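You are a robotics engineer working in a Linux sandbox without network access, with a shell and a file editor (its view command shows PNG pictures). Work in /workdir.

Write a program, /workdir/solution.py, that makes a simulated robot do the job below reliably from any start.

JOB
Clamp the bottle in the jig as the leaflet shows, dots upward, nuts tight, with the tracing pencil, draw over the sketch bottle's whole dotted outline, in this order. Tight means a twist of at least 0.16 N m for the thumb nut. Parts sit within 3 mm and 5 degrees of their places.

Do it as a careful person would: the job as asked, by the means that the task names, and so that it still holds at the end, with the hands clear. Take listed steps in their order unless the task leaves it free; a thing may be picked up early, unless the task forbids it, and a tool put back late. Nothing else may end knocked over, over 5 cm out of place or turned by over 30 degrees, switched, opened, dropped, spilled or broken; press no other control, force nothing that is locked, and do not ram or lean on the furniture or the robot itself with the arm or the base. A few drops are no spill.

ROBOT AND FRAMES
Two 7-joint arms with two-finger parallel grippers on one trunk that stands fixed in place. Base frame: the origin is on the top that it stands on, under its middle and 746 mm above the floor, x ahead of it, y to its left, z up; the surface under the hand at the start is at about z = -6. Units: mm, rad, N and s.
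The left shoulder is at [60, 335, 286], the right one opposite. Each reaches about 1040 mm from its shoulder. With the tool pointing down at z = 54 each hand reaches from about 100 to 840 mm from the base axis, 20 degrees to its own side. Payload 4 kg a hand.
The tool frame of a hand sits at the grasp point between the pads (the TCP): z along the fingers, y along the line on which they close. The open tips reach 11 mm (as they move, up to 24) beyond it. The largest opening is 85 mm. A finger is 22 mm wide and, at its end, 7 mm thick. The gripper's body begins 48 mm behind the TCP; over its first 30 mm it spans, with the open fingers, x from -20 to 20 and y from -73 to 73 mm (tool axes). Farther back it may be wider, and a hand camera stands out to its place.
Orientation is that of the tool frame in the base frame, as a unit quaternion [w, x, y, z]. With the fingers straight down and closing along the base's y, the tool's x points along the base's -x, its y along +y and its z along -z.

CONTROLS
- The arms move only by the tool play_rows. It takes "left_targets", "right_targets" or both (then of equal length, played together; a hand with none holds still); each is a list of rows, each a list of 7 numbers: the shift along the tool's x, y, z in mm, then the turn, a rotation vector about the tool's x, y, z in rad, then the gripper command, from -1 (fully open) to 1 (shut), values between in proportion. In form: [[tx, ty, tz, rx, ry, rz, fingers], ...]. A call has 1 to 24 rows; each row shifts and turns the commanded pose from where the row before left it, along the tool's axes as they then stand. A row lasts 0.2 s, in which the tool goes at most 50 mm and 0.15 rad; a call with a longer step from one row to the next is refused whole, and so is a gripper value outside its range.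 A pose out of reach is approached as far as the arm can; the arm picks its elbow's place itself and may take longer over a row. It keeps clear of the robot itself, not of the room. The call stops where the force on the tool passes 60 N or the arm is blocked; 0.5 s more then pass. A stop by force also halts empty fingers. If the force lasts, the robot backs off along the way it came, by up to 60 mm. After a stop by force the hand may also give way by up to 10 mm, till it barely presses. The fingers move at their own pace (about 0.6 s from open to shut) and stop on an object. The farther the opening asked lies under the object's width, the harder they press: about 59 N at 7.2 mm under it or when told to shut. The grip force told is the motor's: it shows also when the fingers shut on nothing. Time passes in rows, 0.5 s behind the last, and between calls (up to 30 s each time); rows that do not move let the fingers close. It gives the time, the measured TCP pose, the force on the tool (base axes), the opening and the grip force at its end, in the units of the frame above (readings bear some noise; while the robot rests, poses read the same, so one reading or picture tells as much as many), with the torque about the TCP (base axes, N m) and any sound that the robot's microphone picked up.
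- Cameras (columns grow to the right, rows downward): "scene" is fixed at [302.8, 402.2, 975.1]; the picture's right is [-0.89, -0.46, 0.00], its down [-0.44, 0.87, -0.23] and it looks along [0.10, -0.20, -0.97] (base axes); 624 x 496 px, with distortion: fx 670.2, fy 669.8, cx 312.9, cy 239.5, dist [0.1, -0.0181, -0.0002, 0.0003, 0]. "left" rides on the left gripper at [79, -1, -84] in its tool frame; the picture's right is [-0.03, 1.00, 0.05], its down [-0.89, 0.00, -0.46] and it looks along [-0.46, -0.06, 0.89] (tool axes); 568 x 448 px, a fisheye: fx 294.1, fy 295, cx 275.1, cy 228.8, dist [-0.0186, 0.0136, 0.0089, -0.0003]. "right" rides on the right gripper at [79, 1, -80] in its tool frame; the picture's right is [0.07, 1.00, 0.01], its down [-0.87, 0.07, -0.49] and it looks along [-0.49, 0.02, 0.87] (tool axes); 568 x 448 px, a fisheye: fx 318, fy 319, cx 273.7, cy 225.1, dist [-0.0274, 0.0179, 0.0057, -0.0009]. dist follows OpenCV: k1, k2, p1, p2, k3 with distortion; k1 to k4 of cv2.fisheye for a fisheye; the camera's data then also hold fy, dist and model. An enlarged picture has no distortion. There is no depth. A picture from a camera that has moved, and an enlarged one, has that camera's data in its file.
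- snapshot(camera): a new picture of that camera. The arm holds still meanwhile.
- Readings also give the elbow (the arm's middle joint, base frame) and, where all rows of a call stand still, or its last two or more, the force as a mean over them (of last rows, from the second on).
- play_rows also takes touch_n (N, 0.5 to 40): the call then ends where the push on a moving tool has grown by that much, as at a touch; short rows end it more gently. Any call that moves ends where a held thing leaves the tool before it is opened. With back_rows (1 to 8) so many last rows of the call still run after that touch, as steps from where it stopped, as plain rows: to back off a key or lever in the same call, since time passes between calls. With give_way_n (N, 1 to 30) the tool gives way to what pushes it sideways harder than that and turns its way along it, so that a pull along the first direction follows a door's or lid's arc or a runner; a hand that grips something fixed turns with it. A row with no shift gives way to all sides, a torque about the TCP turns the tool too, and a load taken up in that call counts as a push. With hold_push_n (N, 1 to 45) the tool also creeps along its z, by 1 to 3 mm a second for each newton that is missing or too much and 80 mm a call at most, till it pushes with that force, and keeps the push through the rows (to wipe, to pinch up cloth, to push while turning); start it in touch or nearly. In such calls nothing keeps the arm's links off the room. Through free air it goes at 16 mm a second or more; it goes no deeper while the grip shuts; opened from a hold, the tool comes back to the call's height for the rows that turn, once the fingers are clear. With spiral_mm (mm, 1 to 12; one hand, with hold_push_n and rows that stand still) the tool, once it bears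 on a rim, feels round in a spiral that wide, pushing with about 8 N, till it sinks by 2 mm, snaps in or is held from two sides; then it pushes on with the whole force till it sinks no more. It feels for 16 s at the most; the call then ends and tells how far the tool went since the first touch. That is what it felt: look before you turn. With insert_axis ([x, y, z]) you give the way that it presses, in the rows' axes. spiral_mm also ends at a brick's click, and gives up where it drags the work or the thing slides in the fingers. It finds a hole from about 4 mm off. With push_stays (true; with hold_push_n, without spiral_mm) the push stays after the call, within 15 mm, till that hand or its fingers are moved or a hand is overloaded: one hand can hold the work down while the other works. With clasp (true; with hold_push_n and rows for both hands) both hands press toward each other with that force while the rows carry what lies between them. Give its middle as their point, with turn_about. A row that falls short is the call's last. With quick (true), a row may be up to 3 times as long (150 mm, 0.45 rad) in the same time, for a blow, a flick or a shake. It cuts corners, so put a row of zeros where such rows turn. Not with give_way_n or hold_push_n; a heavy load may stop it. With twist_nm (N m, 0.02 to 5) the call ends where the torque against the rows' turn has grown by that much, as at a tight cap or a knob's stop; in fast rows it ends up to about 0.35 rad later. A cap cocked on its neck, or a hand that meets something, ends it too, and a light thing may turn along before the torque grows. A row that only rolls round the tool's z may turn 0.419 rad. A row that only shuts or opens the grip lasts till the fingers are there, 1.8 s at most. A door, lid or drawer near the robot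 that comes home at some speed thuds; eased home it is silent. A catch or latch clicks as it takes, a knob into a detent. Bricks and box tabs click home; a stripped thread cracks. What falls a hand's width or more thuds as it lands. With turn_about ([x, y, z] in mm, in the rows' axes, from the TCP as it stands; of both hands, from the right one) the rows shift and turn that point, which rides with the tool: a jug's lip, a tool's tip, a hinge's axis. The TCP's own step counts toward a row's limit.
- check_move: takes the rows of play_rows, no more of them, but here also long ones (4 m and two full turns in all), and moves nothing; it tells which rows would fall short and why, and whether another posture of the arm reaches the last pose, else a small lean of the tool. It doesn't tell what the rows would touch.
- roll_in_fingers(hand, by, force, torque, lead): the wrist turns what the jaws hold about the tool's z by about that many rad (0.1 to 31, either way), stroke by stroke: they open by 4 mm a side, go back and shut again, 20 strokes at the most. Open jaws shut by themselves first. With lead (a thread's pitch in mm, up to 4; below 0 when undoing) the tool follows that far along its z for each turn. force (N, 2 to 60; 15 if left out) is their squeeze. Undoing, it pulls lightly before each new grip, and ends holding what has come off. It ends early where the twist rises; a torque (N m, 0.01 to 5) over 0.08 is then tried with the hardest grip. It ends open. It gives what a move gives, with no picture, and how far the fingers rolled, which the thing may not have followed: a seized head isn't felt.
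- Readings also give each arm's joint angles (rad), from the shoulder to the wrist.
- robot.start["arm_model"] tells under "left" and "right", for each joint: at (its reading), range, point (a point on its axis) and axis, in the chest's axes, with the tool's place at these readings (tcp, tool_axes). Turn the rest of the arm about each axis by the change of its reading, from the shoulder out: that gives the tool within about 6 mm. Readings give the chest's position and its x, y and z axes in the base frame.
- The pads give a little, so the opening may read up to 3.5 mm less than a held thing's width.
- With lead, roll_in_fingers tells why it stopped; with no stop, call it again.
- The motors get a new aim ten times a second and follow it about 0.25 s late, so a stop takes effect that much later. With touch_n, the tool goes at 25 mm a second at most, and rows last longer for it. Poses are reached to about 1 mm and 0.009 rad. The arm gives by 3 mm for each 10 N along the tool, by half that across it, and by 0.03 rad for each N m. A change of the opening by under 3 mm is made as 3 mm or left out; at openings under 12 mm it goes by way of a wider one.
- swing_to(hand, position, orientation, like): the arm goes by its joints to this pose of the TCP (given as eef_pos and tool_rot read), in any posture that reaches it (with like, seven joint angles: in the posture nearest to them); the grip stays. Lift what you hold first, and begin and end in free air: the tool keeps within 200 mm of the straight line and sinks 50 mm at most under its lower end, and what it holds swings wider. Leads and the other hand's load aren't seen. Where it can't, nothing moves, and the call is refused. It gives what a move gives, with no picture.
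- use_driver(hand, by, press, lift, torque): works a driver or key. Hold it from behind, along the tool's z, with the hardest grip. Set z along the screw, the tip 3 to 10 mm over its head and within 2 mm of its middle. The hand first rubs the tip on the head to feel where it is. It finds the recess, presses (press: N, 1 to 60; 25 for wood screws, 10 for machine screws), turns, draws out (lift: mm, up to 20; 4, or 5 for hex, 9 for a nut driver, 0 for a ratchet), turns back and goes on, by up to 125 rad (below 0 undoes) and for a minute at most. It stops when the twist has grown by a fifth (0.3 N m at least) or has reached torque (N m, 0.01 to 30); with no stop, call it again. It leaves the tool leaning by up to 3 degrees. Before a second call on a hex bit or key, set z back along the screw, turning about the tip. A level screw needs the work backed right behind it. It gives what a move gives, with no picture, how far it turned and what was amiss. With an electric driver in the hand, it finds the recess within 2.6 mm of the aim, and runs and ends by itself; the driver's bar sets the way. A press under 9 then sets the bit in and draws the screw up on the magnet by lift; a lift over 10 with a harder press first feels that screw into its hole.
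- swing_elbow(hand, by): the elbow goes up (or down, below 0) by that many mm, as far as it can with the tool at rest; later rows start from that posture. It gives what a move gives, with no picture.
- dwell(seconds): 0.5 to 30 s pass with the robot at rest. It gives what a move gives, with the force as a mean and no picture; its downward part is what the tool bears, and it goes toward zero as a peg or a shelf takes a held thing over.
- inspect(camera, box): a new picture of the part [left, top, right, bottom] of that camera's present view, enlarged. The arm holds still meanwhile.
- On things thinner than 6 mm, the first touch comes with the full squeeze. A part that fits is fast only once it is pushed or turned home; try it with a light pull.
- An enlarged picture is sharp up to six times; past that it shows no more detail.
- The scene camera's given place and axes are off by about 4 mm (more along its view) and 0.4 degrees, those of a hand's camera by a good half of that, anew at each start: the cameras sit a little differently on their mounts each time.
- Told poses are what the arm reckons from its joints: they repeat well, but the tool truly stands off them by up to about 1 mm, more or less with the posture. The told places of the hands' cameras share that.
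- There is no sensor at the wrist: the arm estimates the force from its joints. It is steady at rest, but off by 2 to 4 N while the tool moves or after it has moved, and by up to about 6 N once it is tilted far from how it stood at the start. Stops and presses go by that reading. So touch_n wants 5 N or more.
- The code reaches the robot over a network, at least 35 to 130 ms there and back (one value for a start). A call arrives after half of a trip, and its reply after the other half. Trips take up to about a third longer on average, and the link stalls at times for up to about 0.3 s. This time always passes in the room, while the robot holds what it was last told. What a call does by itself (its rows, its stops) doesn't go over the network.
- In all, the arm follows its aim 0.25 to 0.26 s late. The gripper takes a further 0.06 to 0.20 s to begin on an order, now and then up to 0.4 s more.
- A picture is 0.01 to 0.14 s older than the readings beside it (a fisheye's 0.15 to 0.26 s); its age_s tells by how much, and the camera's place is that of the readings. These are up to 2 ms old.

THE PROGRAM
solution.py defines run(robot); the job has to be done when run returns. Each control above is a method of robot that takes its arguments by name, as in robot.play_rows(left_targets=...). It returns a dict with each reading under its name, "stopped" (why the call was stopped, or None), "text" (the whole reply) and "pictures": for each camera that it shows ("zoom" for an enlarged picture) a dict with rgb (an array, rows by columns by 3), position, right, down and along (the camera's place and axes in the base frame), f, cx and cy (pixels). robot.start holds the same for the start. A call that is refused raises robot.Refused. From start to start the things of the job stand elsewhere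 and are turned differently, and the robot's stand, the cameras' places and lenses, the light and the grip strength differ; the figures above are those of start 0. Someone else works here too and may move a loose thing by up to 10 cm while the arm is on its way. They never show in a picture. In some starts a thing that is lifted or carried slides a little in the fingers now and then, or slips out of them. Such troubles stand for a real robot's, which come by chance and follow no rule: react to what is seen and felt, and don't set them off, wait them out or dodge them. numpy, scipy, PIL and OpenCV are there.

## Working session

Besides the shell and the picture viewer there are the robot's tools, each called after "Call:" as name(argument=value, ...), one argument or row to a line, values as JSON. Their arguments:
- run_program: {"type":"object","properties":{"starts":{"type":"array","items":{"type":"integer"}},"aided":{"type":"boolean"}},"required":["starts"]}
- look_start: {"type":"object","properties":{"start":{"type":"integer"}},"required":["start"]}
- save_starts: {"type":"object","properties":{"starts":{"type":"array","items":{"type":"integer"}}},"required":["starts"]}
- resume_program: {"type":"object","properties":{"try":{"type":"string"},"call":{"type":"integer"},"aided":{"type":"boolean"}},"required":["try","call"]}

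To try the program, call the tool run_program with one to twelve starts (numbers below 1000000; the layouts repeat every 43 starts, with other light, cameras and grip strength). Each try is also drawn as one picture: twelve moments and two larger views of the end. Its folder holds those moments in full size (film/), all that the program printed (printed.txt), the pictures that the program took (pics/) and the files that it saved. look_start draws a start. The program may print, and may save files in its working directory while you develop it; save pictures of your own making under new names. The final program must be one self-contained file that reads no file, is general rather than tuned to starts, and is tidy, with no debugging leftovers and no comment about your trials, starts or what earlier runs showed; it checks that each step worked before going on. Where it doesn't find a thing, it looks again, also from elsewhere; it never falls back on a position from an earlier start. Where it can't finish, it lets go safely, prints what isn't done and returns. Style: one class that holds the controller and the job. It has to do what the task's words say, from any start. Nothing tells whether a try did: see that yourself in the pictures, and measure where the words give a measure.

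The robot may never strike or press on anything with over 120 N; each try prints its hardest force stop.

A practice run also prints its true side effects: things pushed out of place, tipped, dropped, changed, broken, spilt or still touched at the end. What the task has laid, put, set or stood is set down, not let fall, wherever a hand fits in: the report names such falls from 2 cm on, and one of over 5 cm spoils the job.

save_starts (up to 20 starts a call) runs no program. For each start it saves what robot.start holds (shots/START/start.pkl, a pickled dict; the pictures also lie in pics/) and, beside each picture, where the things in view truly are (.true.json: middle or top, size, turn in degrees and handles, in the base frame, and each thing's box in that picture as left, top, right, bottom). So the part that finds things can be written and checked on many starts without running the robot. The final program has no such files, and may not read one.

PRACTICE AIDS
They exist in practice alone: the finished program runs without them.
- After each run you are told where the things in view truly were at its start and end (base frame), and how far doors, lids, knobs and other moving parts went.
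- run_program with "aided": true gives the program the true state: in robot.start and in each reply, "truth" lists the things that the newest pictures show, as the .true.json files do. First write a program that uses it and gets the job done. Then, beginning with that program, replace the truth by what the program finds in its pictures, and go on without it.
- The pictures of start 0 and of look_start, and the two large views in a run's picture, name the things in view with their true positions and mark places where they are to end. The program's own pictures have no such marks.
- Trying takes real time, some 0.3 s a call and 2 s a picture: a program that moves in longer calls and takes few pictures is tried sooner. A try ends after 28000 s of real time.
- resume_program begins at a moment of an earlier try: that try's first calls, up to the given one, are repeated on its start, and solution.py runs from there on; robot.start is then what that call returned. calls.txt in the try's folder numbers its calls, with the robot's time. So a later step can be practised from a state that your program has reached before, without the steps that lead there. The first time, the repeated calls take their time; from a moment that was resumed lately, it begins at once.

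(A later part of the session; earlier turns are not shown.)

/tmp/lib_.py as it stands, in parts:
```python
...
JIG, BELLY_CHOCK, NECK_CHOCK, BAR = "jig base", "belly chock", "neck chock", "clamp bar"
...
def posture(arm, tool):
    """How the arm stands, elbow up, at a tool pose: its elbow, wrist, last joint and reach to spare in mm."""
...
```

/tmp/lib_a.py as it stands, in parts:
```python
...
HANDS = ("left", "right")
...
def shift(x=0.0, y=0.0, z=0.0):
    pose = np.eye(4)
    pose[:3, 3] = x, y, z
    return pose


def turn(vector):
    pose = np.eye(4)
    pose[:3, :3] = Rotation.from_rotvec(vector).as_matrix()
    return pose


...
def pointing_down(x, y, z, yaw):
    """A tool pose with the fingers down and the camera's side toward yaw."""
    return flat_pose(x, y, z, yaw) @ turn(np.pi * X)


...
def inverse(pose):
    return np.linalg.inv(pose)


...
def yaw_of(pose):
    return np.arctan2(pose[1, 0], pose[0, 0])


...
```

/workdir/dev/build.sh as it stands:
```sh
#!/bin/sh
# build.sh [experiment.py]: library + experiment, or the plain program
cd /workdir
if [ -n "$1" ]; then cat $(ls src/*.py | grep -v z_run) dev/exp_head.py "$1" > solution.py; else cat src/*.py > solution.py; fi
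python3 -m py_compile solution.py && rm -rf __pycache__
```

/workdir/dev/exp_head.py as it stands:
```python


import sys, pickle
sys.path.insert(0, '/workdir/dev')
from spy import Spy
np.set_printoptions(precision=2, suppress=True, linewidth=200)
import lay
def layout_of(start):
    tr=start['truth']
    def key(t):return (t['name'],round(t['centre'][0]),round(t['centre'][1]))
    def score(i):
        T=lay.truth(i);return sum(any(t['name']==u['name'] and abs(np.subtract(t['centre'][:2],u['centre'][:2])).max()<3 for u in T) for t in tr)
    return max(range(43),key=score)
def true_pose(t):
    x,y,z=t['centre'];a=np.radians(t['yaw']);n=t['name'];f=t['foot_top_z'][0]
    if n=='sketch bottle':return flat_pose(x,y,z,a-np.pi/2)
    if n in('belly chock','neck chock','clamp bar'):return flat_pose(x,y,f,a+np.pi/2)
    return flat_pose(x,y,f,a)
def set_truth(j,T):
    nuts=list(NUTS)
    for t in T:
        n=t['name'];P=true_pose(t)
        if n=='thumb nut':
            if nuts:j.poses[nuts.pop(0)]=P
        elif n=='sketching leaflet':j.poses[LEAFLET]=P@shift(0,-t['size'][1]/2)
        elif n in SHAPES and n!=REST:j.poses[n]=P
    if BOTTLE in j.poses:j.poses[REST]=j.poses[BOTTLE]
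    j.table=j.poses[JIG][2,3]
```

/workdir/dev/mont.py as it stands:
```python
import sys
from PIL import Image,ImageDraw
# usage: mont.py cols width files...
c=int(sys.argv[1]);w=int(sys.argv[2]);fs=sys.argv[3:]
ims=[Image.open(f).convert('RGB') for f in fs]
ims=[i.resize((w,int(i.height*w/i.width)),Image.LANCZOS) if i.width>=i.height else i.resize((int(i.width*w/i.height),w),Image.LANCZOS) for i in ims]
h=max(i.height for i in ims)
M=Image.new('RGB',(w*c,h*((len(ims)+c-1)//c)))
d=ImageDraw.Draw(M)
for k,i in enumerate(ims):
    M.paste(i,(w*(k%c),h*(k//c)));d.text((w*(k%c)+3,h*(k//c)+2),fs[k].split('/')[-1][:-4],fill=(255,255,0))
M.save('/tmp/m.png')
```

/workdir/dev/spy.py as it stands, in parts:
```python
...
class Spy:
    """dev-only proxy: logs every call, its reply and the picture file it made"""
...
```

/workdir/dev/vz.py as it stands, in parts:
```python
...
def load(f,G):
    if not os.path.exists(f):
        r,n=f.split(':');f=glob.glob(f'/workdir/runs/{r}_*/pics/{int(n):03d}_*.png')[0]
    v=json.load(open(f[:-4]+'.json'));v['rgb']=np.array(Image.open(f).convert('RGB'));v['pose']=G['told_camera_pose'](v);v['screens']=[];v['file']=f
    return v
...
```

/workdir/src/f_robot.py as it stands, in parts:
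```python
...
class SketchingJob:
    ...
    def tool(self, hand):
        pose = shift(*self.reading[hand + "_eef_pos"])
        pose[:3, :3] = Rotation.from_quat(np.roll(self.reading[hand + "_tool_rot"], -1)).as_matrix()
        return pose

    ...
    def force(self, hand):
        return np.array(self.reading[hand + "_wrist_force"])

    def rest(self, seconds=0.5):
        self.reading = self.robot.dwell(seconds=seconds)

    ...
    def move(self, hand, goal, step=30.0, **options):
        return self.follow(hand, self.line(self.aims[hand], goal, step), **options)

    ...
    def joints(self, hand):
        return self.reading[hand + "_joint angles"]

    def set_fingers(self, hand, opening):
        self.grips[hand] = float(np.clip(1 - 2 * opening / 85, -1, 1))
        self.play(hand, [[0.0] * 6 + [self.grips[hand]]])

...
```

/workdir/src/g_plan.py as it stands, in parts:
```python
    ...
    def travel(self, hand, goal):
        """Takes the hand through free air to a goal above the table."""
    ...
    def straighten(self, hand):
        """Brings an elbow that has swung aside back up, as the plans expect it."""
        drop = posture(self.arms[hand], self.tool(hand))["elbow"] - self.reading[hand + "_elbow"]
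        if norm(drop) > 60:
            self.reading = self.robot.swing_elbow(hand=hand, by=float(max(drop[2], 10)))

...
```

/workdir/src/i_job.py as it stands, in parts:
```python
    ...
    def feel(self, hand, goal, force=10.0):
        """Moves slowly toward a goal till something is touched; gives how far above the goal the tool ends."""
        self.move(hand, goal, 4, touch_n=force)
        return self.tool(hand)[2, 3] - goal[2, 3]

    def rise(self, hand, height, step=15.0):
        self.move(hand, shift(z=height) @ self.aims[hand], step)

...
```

Call:
run_program(
  starts=[8],
  aided=true,
)

```text
start 8: the program ran to its end; ended at 366 s after 206 calls; force stops 0; side effects: the hand isn't clear of jig nut; picture: runs/018_start8/film.png
truly, at the start (base frame, mm): jig base middle [379.0, -269.0, 48.0], turned -133.0 degrees; belly chock middle [226.0, -205.0, 13.0], turned -78.0 degrees; neck chock middle [392.0, -477.0, 18.0], turned -49.0 degrees; sketch bottle middle [504.0, -538.0, 36.0], turned -22.0 degrees; clamp bar middle [168.0, -77.0, 10.0], turned 95.0 degrees; thumb nut middle [260.0, -106.0, 5.0], turned -91.0 degrees; thumb nut middle [300.0, 138.0, 5.0], turned -96.0 degrees; tracing pencil middle [507.0, -354.0, 66.0], turned -38.0 degrees; bottle rest middle [507.0, -529.0, 15.0], turned -112.0 degrees; pencil block middle [507.0, -354.0, 21.0], turned -62.0 degrees; sketching leaflet middle [575.0, -5.0, 137.0], turned -43.0 degrees
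truly, at the end (base frame, mm): jig base middle [377.0, -274.0, 48.0], turned -133.0 degrees; belly chock middle [347.0, -306.0, 33.0], turned -133.0 degrees; neck chock middle [422.0, -227.0, 38.0], turned -133.0 degrees; sketch bottle middle [377.0, -274.0, 57.0], turned -43.0 degrees; clamp bar middle [422.0, -226.0, 70.0], turned -133.0 degrees; thumb nut middle [449.0, -252.0, 92.0], turned 5.0 degrees; thumb nut middle [300.0, 138.0, 5.0], turned -96.0 degrees; tracing pencil middle [507.0, -354.0, 66.0], turned -38.0 degrees; pencil block middle [507.0, -354.0, 21.0], turned -62.0 degrees; sketching leaflet middle [575.0, -5.0, 137.0], turned -43.0 degrees; bottle rest middle [507.0, -529.0, 15.0], turned -112.0 degrees
```

```bash
cd /workdir; python3 dev/show.py 018 -n | cut -c1-400 | tail -50; python3 dev/show.py 018 | grep -e spiral -e roll_i | cut -c1-600
```

```text
104 # in hand sketch bottle [0.96, 0.96] [ 0.06 -0.06 -0.29] [ 0.   -0.23  0.06]
114 # left 0.18914390327097408 [-0.05 -0.16 60.73]
118 # sight sketch bottle 0.92 [-0.05 -0.16  0.85] [ 0.   -0.03  0.11]
118 # plan clamp bar 30.0 right 20
126 # sight clamp bar 1.0 [-0.18  0.25 -0.84] [0.   0.   0.07]
128 # sight clamp bar 1.0 [ 0.   -0.01 -0.04] [0.   0.   0.03]
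141 # sight jig base 0.61 [-0.13 -0.05 -0.25] [ 0.   -0.    0.06]
143 # sight jig base 0.59 [ 0.04 -0.27 -0.03] [ 0.   -0.   -0.15]
144 #   closer 0.73 [-0.18  0.09  0.  ]
145 # in hand clamp bar [0.92, 0.91] [-0.26 -0.45  0.03] [ 0.17 -0.36  0.09]
148 # in hand clamp bar [0.88, 0.89] [ 0.39 -0.08 -0.44] [ 0.01  0.28 -0.02]
161 # left -0.5427019813528915 [-65.43   0.35  60.76]
165 # sight clamp bar 0.93 [ 1.24 -1.43 -0.47] [ 0.46 -1.05 -0.02]
165 # plan first thumb nut 30.0 right 20
170 # sight first thumb nut 0.91 [-0.16  0.68 -1.63] [-0.  -0.  -6.3]
172 # sight first thumb nut 0.9 [-0.04 -0.07 -0.11] [-0.  -0.  -6.3]
185 # sight jig base 0.77 [ 2.84  0.57 -0.47] [ 0.   -0.   -0.09]
187 # sight jig base 0.8 [ 0.14 -0.   -0.14] [ 0.   -0.   -0.01]
188 #   closer 1.0 [-0.38 -0.25  0.  ]
189 # in hand first thumb nut [0.99, 1.0] [-0.74  0.23 -0.61] [-0.08  0.06 -0.  ]
192 # in hand first thumb nut [1.0, 1.0] [-0.22 -0.01  0.2 ] [-0.03 -0.25  0.  ]
198 # saved
200 # touch [-65.57  36.81  92.32]
201 # [-64.4   36.97  91.71] .35, 0.26, -0.05]
right_opening: 35.7
right_finger_force: 0.0
right_joint angles: [0.173, 0.463, -0.024, 1.967, 0.009, 0.696, -0.66]
right_elbow: [246.1, -303.0, 662.1]
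chest position: [0.0, -0.0, 285.8]
chest axes: [[1.0, 0.0, 0.0], [0.0, 1.0, 0.0], [0.0, 0.0, 1.0]]
fingers rolled: 6.004
strokes: 4
203 # [-64.41  37.4   90.74] -0.03, 0.14, 0.01]
right_opening: 35.7
right_finger_force: 0.0
right_joint angles: [0.817, 0.588, 0.906, 2.0, -0.644, 0.845, -2.873]
right_elbow: [228.1, -162.0, 633.0]
chest position: [0.0, -0.0, 285.8]
chest axes: [[1.0, 0.0, 0.0], [0.0, 1.0, 0.0], [0.0, 0.0, 1.0]]
fingers rolled: 6.004
strokes: 3
205 # [-63.95  37.31  90.44] .19, 0.11, -0.04]
right_opening: 35.7
right_finger_force: 0.0
right_joint angles: [0.796, 0.565, 0.85, 2.005, -0.593, 0.808, -2.656]
right_elbow: [226.0, -170.9, 638.1]
chest position: [0.0, -0.0, 285.8]
chest axes: [[1.0, 0.0, 0.0], [0.0, 1.0, 0.0], [0.0, 0.0, 1.0]]
fingers rolled: 6.004
strokes: 3
76 play_r r hold_push_n=8.0 spiral_mm=1.5 insert_axis=[-0.01221955589076421, -0.0038371166009308713, 0.9999179761310542] t113.0 [422.8,-223.2,54.2] F[1.0,-0.1,1.2] o22.1/70 STOP:stopped in row 2 (right hand): it sank and bears again, or is held from two sides; the commanded pose is now the measured one {'the right tool went since the first touch': [-0.9, -0.9, -59.2], 'stopped in row 2 (right hand)': 'it sank and bears again, or is held from two sides; the commanded pose is now the measured one'}
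201 roll_i r by=6.0 lead=1.0 force=15 torque=0.2 t312.2 [449.5,-251.9,115.1] F[1.4,1.8,2.0] o35.7/0 {'fingers rolled': 6.004, 'strokes': 4}
203 roll_i r by=6.0 lead=1.0 force=15 torque=0.2 t335.5 [448.1,-251.9,114.1] F[0.8,0.9,1.1] o35.7/0 {'fingers rolled': 6.004, 'strokes': 3}
205 roll_i r by=6.0 lead=1.0 force=15 torque=0.2 t366.1 [447.6,-252.1,113.8] F[1.1,1.7,1.0] o35.7/0 {'fingers rolled': 6.004, 'strokes': 3}
```

```bash
cd /workdir; python3 dev/show.py 018 -n | cut -c1-150 | head -30 | grep -v -e 'in hand' -e plan; python3 dev/show.py 018 158 164 -t| cut -c1-200;  python3 dev/show.py 018 198 206 -j -p| cut -c1-200; python3 dev/mont.py 4 480 $(ls runs/018_start8/pics/*.png | tail -7) runs/018_start8/film/11*
```

```text
14 # sight belly chock 0.99 [-0.33  0.28 -0.63] [ 0.   -0.    0.06]
16 # sight belly chock 0.98 [-0.   -0.04  0.14] [ 0.   -0.    0.05]
26 # sight jig base 0.79 [-0.1   0.42 -0.27] [0.   0.   0.15]
28 # sight jig base 0.8 [ 0.    0.01 -0.11] [ 0.    0.   -0.04]
29 #   closer 0.82 [0.21 0.01 0.  ]
37 # left 0.07068472370518464 [44.18  0.66 20.07]
41 # sight belly chock 1.0 [0.68 0.19 0.  ] [ 0.22 -0.18 -0.32]
49 # sight neck chock 0.98 [-0.84 -0.49 -1.37] [-0.   -0.    0.21]
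51 # sight neck chock 0.94 [ 0.05 -0.02  0.08] [-0.   -0.    0.04]
62 # sight jig base 0.68 [ 1.26  0.95 -0.9 ] [ 0.   -0.    0.47]
64 # sight jig base 0.67 [-0.01  0.1   0.12] [ 0.   -0.    0.03]
65 #   closer 0.89 [-0.42  0.34  0.  ]
77 # left 0.6498957787579869 [-64.12  -0.22  20.65]
81 # sight neck chock 0.94 [ 1.   -0.19  0.32] [ 0.23 -0.48  0.44]
86 # sight sketch bottle 0.91 [ 1.7  -0.28  1.38] [-0.    0.    0.48]
88 # sight sketch bottle 0.91 [0.01 0.   0.02] [ 0.    0.   -0.01]
98 # sight jig base 0.88 [0.67 0.66 0.3 ] [ 0.   -0.   -0.18]
100 # sight jig base 0.87 [-0.01  0.05  0.21] [ 0.   -0.   -0.01]
114 # left 0.18914390327097408 [-0.05 -0.16 60.73]
118 # sight sketch bottle 0.92 [-0.05 -0.16  0.85] [ 0.   -0.03  0.11]
158 play_r r  t228.2 [423.6,-223.6,140.1] F[1.2,-0.6,0.4] o22.1/71 T[0.09,0.10,-0.12]
159 dwell r seconds=0.5 t229.3 [423.7,-223.5,140.3] F[1.2,-0.8,0.7] o22.1/70 T[0.12,0.10,-0.11]
160 play_r r touch_n=8 t232.3 [424.2,-223.6,96.7] F[-0.8,1.6,6.2] o22.1/71 T[-0.34,0.01,-0.04]
161 dwell r seconds=0.5 t233.4 [424.2,-223.6,96.5] F[-0.8,1.7,6.2] o22.1/71 T[-0.34,-0.01,-0.06]
161 # left -0.5427019813528915 [-65.43   0.35  60.76]
162 play_r r  t234.9 [424.5,-223.3,97.1] F[2.1,1.3,2.5] o32.0/0 T[0.01,0.01,-0.10]
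163 play_r r  t237.4 [424.2,-224.1,179.4] F[0.6,0.1,-0.9] o32.0/0 T[0.12,0.11,-0.09]
164 dwell r seconds=0.5 t238.6 [424.1,-224.2,179.1] F[0.7,0.4,-0.9] o32.0/0 T[0.08,0.11,-0.10]
198 dwell l seconds=0.5 t278.8 [265.8,71.7,247.5] F[0.9,1.5,0.2] o34.0/0 q[0.90,0.13,0.01,1.93,0.01,1.09,0.01]
198 # saved
199 play_r r touch_n=6 t280.0 [450.1,-251.2,115.2] F[1.0,1.2,0.7] o24.1/70 q[0.11,0.47,-0.11,1.96,0.07,0.71,-1.00]
200 dwell r seconds=0.5 t281.2 [450.2,-251.1,115.7] F[1.2,1.4,0.9] o24.1/71 q[0.12,0.47,-0.11,1.96,0.07,0.71,-1.00]
200 # touch [-65.57  36.81  92.32]
201 roll_i r by=6.0 lead=1.0 force=15 torque=0.2 t312.2 [449.5,-251.9,115.1] F[1.4,1.8,2.0] o35.7/0 q[0.17,0.46,-0.02,1.97,0.01,0.70,-0.66] {'fingers rolled': 6.004, 'strokes': 4}
201 # [-64.4   36.97  91.71] .35, 0.26, -0.05]
right_opening: 35.7
right_finger_force: 0.0
right_joint angles: [0.173, 0.463, -0.024, 1.967, 0.009, 0.696, -0.66]
right_elbow: [246.1, -303.0, 662.1]
chest position: [0.0, -0.0, 285.8]
chest axes: [[1.0, 0.0, 0.0], [0.0, 1.0, 0.0], [0.0, 0.0, 1.0]]
fingers rolled: 6.004
strokes: 4
202 pics/236_zoom.png right
203 roll_i r by=6.0 lead=1.0 force=15 torque=0.2 t335.5 [448.1,-251.9,114.1] F[0.8,0.9,1.1] o35.7/0 q[0.82,0.59,0.91,2.00,-0.64,0.84,-2.87] {'fingers rolled': 6.004, 'strokes': 3}
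203 # [-64.41  37.4   90.74] -0.03, 0.14, 0.01]
right_opening: 35.7
right_finger_force: 0.0
right_joint angles: [0.817, 0.588, 0.906, 2.0, -0.644, 0.845, -2.873]
right_elbow: [228.1, -162.0, 633.0]
chest position: [0.0, -0.0, 285.8]
chest axes: [[1.0, 0.0, 0.0], [0.0, 1.0, 0.0], [0.0, 0.0, 1.0]]
fingers rolled: 6.004
strokes: 3
204 pics/239_zoom.png right
205 roll_i r by=6.0 lead=1.0 force=15 torque=0.2 t366.1 [447.6,-252.1,113.8] F[1.1,1.7,1.0] o35.7/0 q[0.80,0.56,0.85,2.00,-0.59,0.81,-2.66] {'fingers rolled': 6.004, 'strokes': 3}
205 # [-63.95  37.31  90.44] .19, 0.11, -0.04]
right_opening: 35.7
right_finger_force: 0.0
right_joint angles: [0.796, 0.565, 0.85, 2.005, -0.593, 0.808, -2.656]
right_elbow: [226.0, -170.9, 638.1]
chest position: [0.0, -0.0, 285.8]
chest axes: [[1.0, 0.0, 0.0], [0.0, 1.0, 0.0], [0.0, 0.0, 1.0]]
fingers rolled: 6.004
strokes: 3
206 pics/242_zoom.png right
```

View /tmp/m.png

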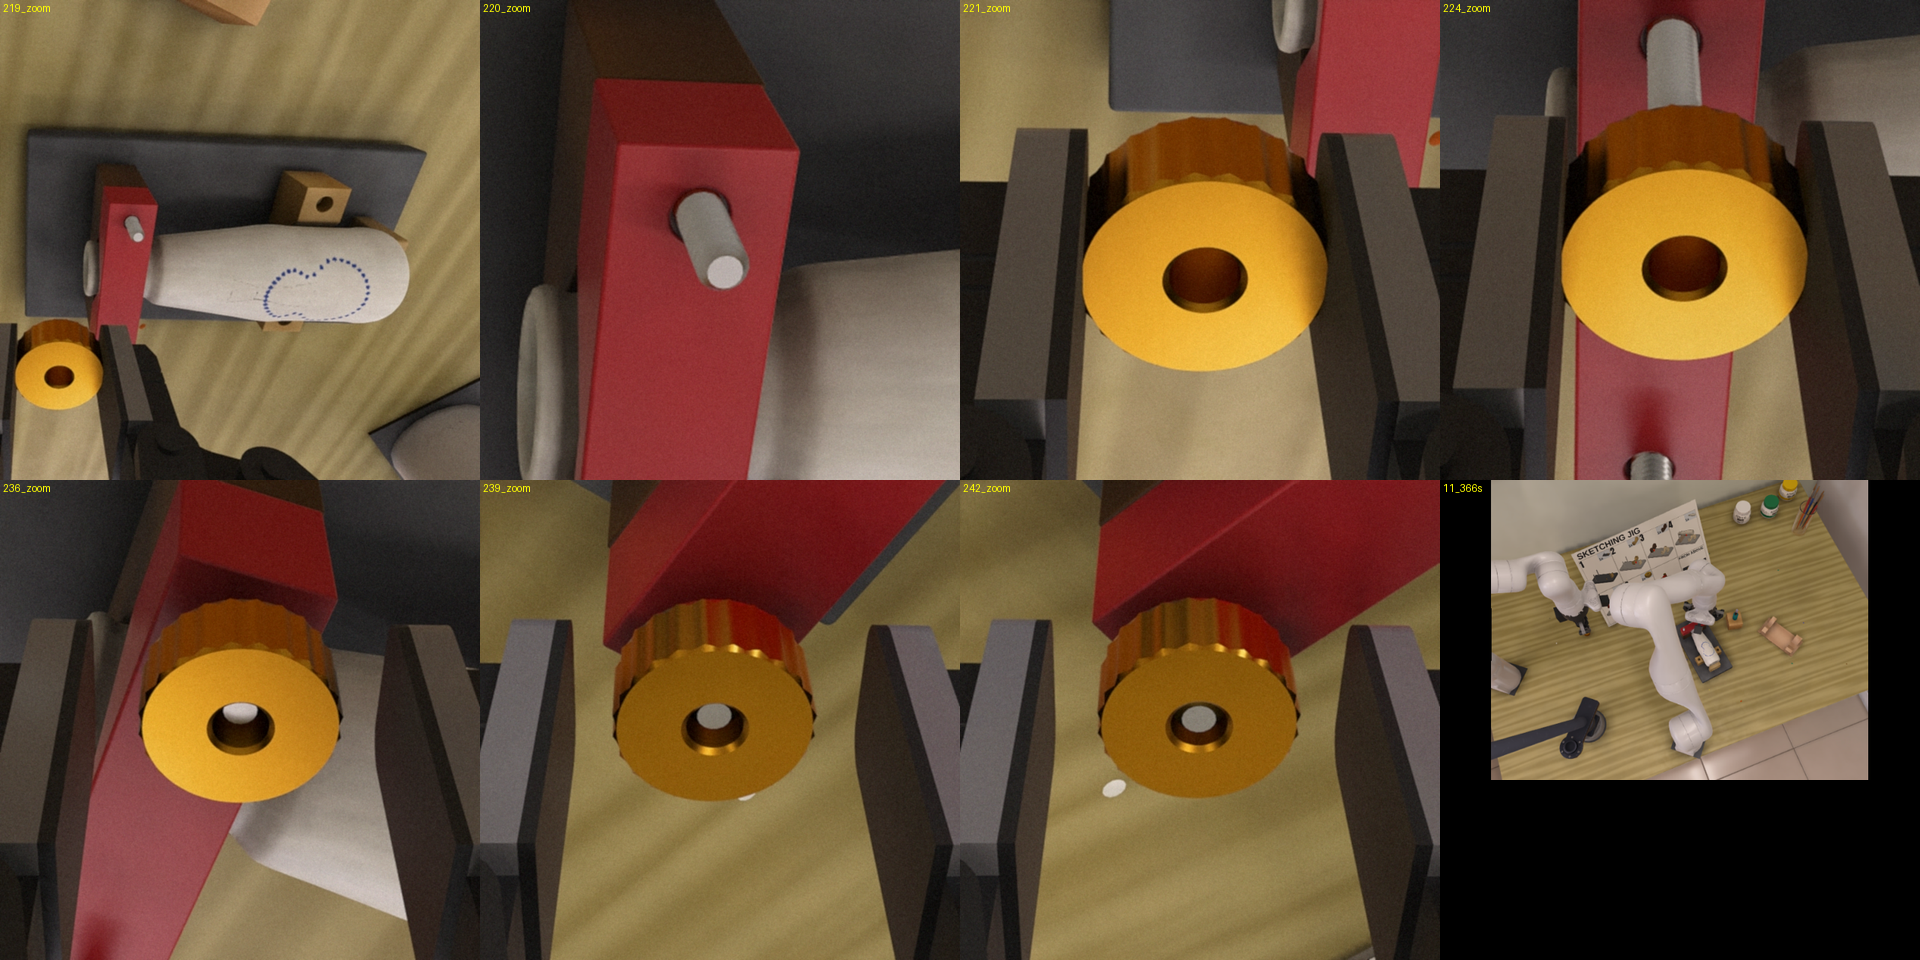

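```bash
cd /workdir; cat >> dev/exp_head.py <<'E'
def resumed(cls,robot,run):
    st=pickle.load(open(f'/workdir/runs/{run}','rb'));j=cls.__new__(cls);now=robot.start
    robot.start=st.pop('start');x=st.pop('x');vars(j).update(st);j.robot=robot;j.rest()
    j.aims={h:j.tool(h) for h in HANDS};return j,x
def save_state(j,name,x=None):
    j.rest();j.robot.note('saved',name);pickle.dump({k:v for k,v in vars(j).items() if k not in('robot',)}|{'start':j.robot.start,'x':x},open(name,'wb'))
class Noted(SketchingJob):
    def note(s,*a):s.robot.note(*a)
E
cat > dev/x_nut.py <<'E'
def run(robot):
    robot=Spy(robot);N=robot.note;j,(h,seat)=resumed(Noted,robot,'018_start8/state.pkl')
    rel=lambda:(inverse(j.poses[JIG])@j.tool(h)@j.held[h][1])[:3,3]
    def jig():
        robot.snapshot(camera='scene');N([(t['name'][:3],t['centre'],t['yaw']) for t in robot.truth if t['name'] in('jig base','thumb nut','clamp bar')])
    j.reading=robot.roll_in_fingers(hand=h,by=31.,lead=1.,force=15,torque=.22);N(rel());jig()
    j.grips[h]=1-2*36/85;j.aims[h]=j.tool(h)
    j.move(h,j.aims[h]@turn(-j.arms[h]['roll_sense']*j.joints(h)[6]*Z));j.straighten(h)
    j.rest();N('T0',j.reading[h+'_torque'])
    j.set_fingers(h,0)
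    for k in range(14):
        j.rest();N(k,'yaw %.3f'%yaw_of(j.tool(h)),j.reading[h+'_torque'],j.force(h))
        if k%4==1:jig()
        if abs(j.reading[h+'_torque'][2])>.9:break
        j.move(h,j.aims[h]@turn(.04*Z))
    j.set_fingers(h,36);j.rest();N('T0',j.reading[h+'_torque']);j.rise(h,80);j.held={}
    j.set_fingers(h,0);J=j.poses[JIG];A=J@pointing_down(0,-85,34,0)
    if abs(posture(j.arms[h],A)['roll'])>2:A=A@turn(np.pi*Z)
    j.travel(h,shift(z=140)@A);j.feel(h,A);jig()
    for k in range(14):
        j.move(h,shift(*J[:3,1]*2.5)@j.aims[h]);N((inverse(J)@j.tool(h))[1,3].round(1),(j.force(h)@J[:3,:3]))
    jig();j.rise(h,100)
E
dev/build.sh dev/x_nut.py
```

```text
(no output)
```

Call:
resume_program(
  try="018_start8",
  call=206,
  aided=true,
)

```text
start 8: the program ran to its end; ended at 508 s after 63 calls; force stops 0; side effects: none; picture: runs/019_start8/film.png
truly, at the start (base frame, mm): jig base middle [379.0, -269.0, 48.0], turned -133.0 degrees; belly chock middle [226.0, -205.0, 13.0], turned -78.0 degrees; neck chock middle [392.0, -477.0, 18.0], turned -49.0 degrees; sketch bottle middle [504.0, -538.0, 36.0], turned -22.0 degrees; clamp bar middle [168.0, -77.0, 10.0], turned 95.0 degrees; thumb nut middle [260.0, -106.0, 5.0], turned -91.0 degrees; thumb nut middle [300.0, 138.0, 5.0], turned -96.0 degrees; tracing pencil middle [507.0, -354.0, 66.0], turned -38.0 degrees; bottle rest middle [507.0, -529.0, 15.0], turned -112.0 degrees; pencil block middle [507.0, -354.0, 21.0], turned -62.0 degrees; sketching leaflet middle [575.0, -5.0, 137.0], turned -43.0 degrees
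truly, at the end (base frame, mm): jig base middle [394.0, -288.0, 48.0], turned -132.0 degrees; belly chock middle [364.0, -321.0, 33.0], turned -132.0 degrees; neck chock middle [437.0, -240.0, 38.0], turned -132.0 degrees; sketch bottle middle [393.0, -288.0, 57.0], turned -42.0 degrees; clamp bar middle [437.0, -239.0, 70.0], turned -132.0 degrees; thumb nut middle [465.0, -264.0, 89.0], turned 135.0 degrees; thumb nut middle [300.0, 138.0, 5.0], turned -96.0 degrees; tracing pencil middle [507.0, -354.0, 66.0], turned -38.0 degrees; pencil block middle [507.0, -354.0, 21.0], turned -62.0 degrees; sketching leaflet middle [575.0, -5.0, 137.0], turned -43.0 degrees; bottle rest middle [507.0, -529.0, 15.0], turned -112.0 degrees
```

```bash
cd /workdir; python3 dev/show.py 019 -n | cut -c1-200 | tail -50; python3 dev/show.py 019 -j -t | grep -e roll_i -e sound | cut -c1-700
```

```text
2 # [-64.95  33.26  88.25]
3 # [('jig', [373.0, -271.0, 48.0], -133.0), ('cla', [418.0, -224.0, 70.0], -133.0), ('thu', [445.0, -249.0, 90.0], 164.0), ('thu', [300.0, 138.0, 5.0], -96.0)]
5 # T0 [-0.14, 0.17, -0.17]
7 # 0 yaw -0.509 [-0.07, 0.06, -0.18] [0.5 0.  1.2]
9 # 1 yaw -0.551 [-0.14, 0.11, -0.2] [1.  1.9 0.2]
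10 # [('jig', [374.0, -271.0, 48.0], -133.0), ('cla', [418.0, -223.0, 70.0], -133.0), ('thu', [445.0, -249.0, 90.0], 163.0), ('thu', [300.0, 138.0, 5.0], -96.0)]
12 # 2 yaw -0.590 [-0.19, -0.1, -0.16] [-0.2  2.4  0.6]
14 # 3 yaw -0.633 [-0.01, -0.02, -0.06] [ 0.4  1.  -0.3]
16 # 4 yaw -0.666 [-0.02, -0.04, -0.03] [0.5 0.9 0.2]
18 # 5 yaw -0.713 [-0.05, 0.21, -0.08] [1.8 1.1 0.6]
19 # [('jig', [374.0, -271.0, 48.0], -133.0), ('cla', [419.0, -224.0, 70.0], -133.0), ('thu', [445.0, -249.0, 90.0], 153.0), ('thu', [300.0, 138.0, 5.0], -96.0)]
21 # 6 yaw -0.754 [-0.15, 0.23, -0.11] [1.8 1.3 0.7]
23 # 7 yaw -0.786 [-0.36, 0.14, -0.12] [0.8 1.8 1.7]
25 # 8 yaw -0.827 [-0.39, 0.2, -0.15] [1.6 2.3 0.4]
27 # 9 yaw -0.867 [-0.39, 0.25, -0.06] [1.  2.1 1. ]
28 # [('jig', [374.0, -271.0, 48.0], -133.0), ('cla', [419.0, -224.0, 70.0], -134.0), ('thu', [445.0, -249.0, 89.0], 144.0), ('thu', [300.0, 138.0, 5.0], -96.0)]
30 # 10 yaw -0.907 [-0.37, 0.21, -0.05] [0.7 2.  2. ]
32 # 11 yaw -0.947 [-0.27, 0.34, -0.03] [2.  1.6 1. ]
34 # 12 yaw -0.986 [-0.1, 0.42, -0.1] [2.6 1.  0.8]
36 # 13 yaw -1.027 [-0.28, 0.42, -0.04] [2.1 1.  0.4]
37 # [('jig', [374.0, -271.0, 48.0], -133.0), ('cla', [418.0, -224.0, 70.0], -133.0), ('thu', [445.0, -249.0, 89.0], 135.0), ('thu', [300.0, 138.0, 5.0], -96.0)]
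40 # T0 [-0.15, -0.01, -0.05]
47 # [('jig', [373.0, -271.0, 48.0], -133.0), ('cla', [418.0, -224.0, 70.0], -134.0), ('thu', [445.0, -249.0, 89.0], 133.0), ('thu', [300.0, 138.0, 5.0], -96.0)]
48 # -83.3 [-0.44 -0.41  0.7 ]
49 # -80.9 [-0.8 -0.6  1. ]
50 # -78.0 [-1.52 -0.72  0.6 ]
51 # -75.9 [-2.18 -1.33  1.5 ]
52 # -73.2 [-0.4  -2.81  1.2 ]
53 # -70.7 [-2.02 -0.91  0.3 ]
54 # -68.7 [-1.26 -1.43  1.9 ]
55 # -65.9 [-0.76 -2.87  0.7 ]
56 # -63.2 [-0.27 -1.47  0.6 ]
57 # -61.3 [-1.03 -2.58  1.6 ]
58 # -58.6 [-1.64 -2.06  0.5 ]
59 # -55.9 [-1.08 -2.08  1.8 ]
60 # -53.4 [-1.53 -2.77  0.9 ]
61 # -51.0 [-0.71 -1.74  0.1 ]
62 # [('jig', [394.0, -288.0, 48.0], -132.0), ('cla', [437.0, -239.0, 70.0], -132.0), ('thu', [465.0, -264.0, 89.0], 135.0), ('thu', [300.0, 138.0, 5.0], -96.0)]
2 roll_i r by=31.0 lead=1.0 force=15 torque=0.22 t440.1 [445.2,-248.2,111.6] F[0.8,1.3,0.0] o35.7/0 q[0.91,0.64,1.02,2.02,-0.72,0.87,-2.90] T[-0.15,0.07,-0.01] {'fingers rolled': 16.057, 'strokes': 6}
```

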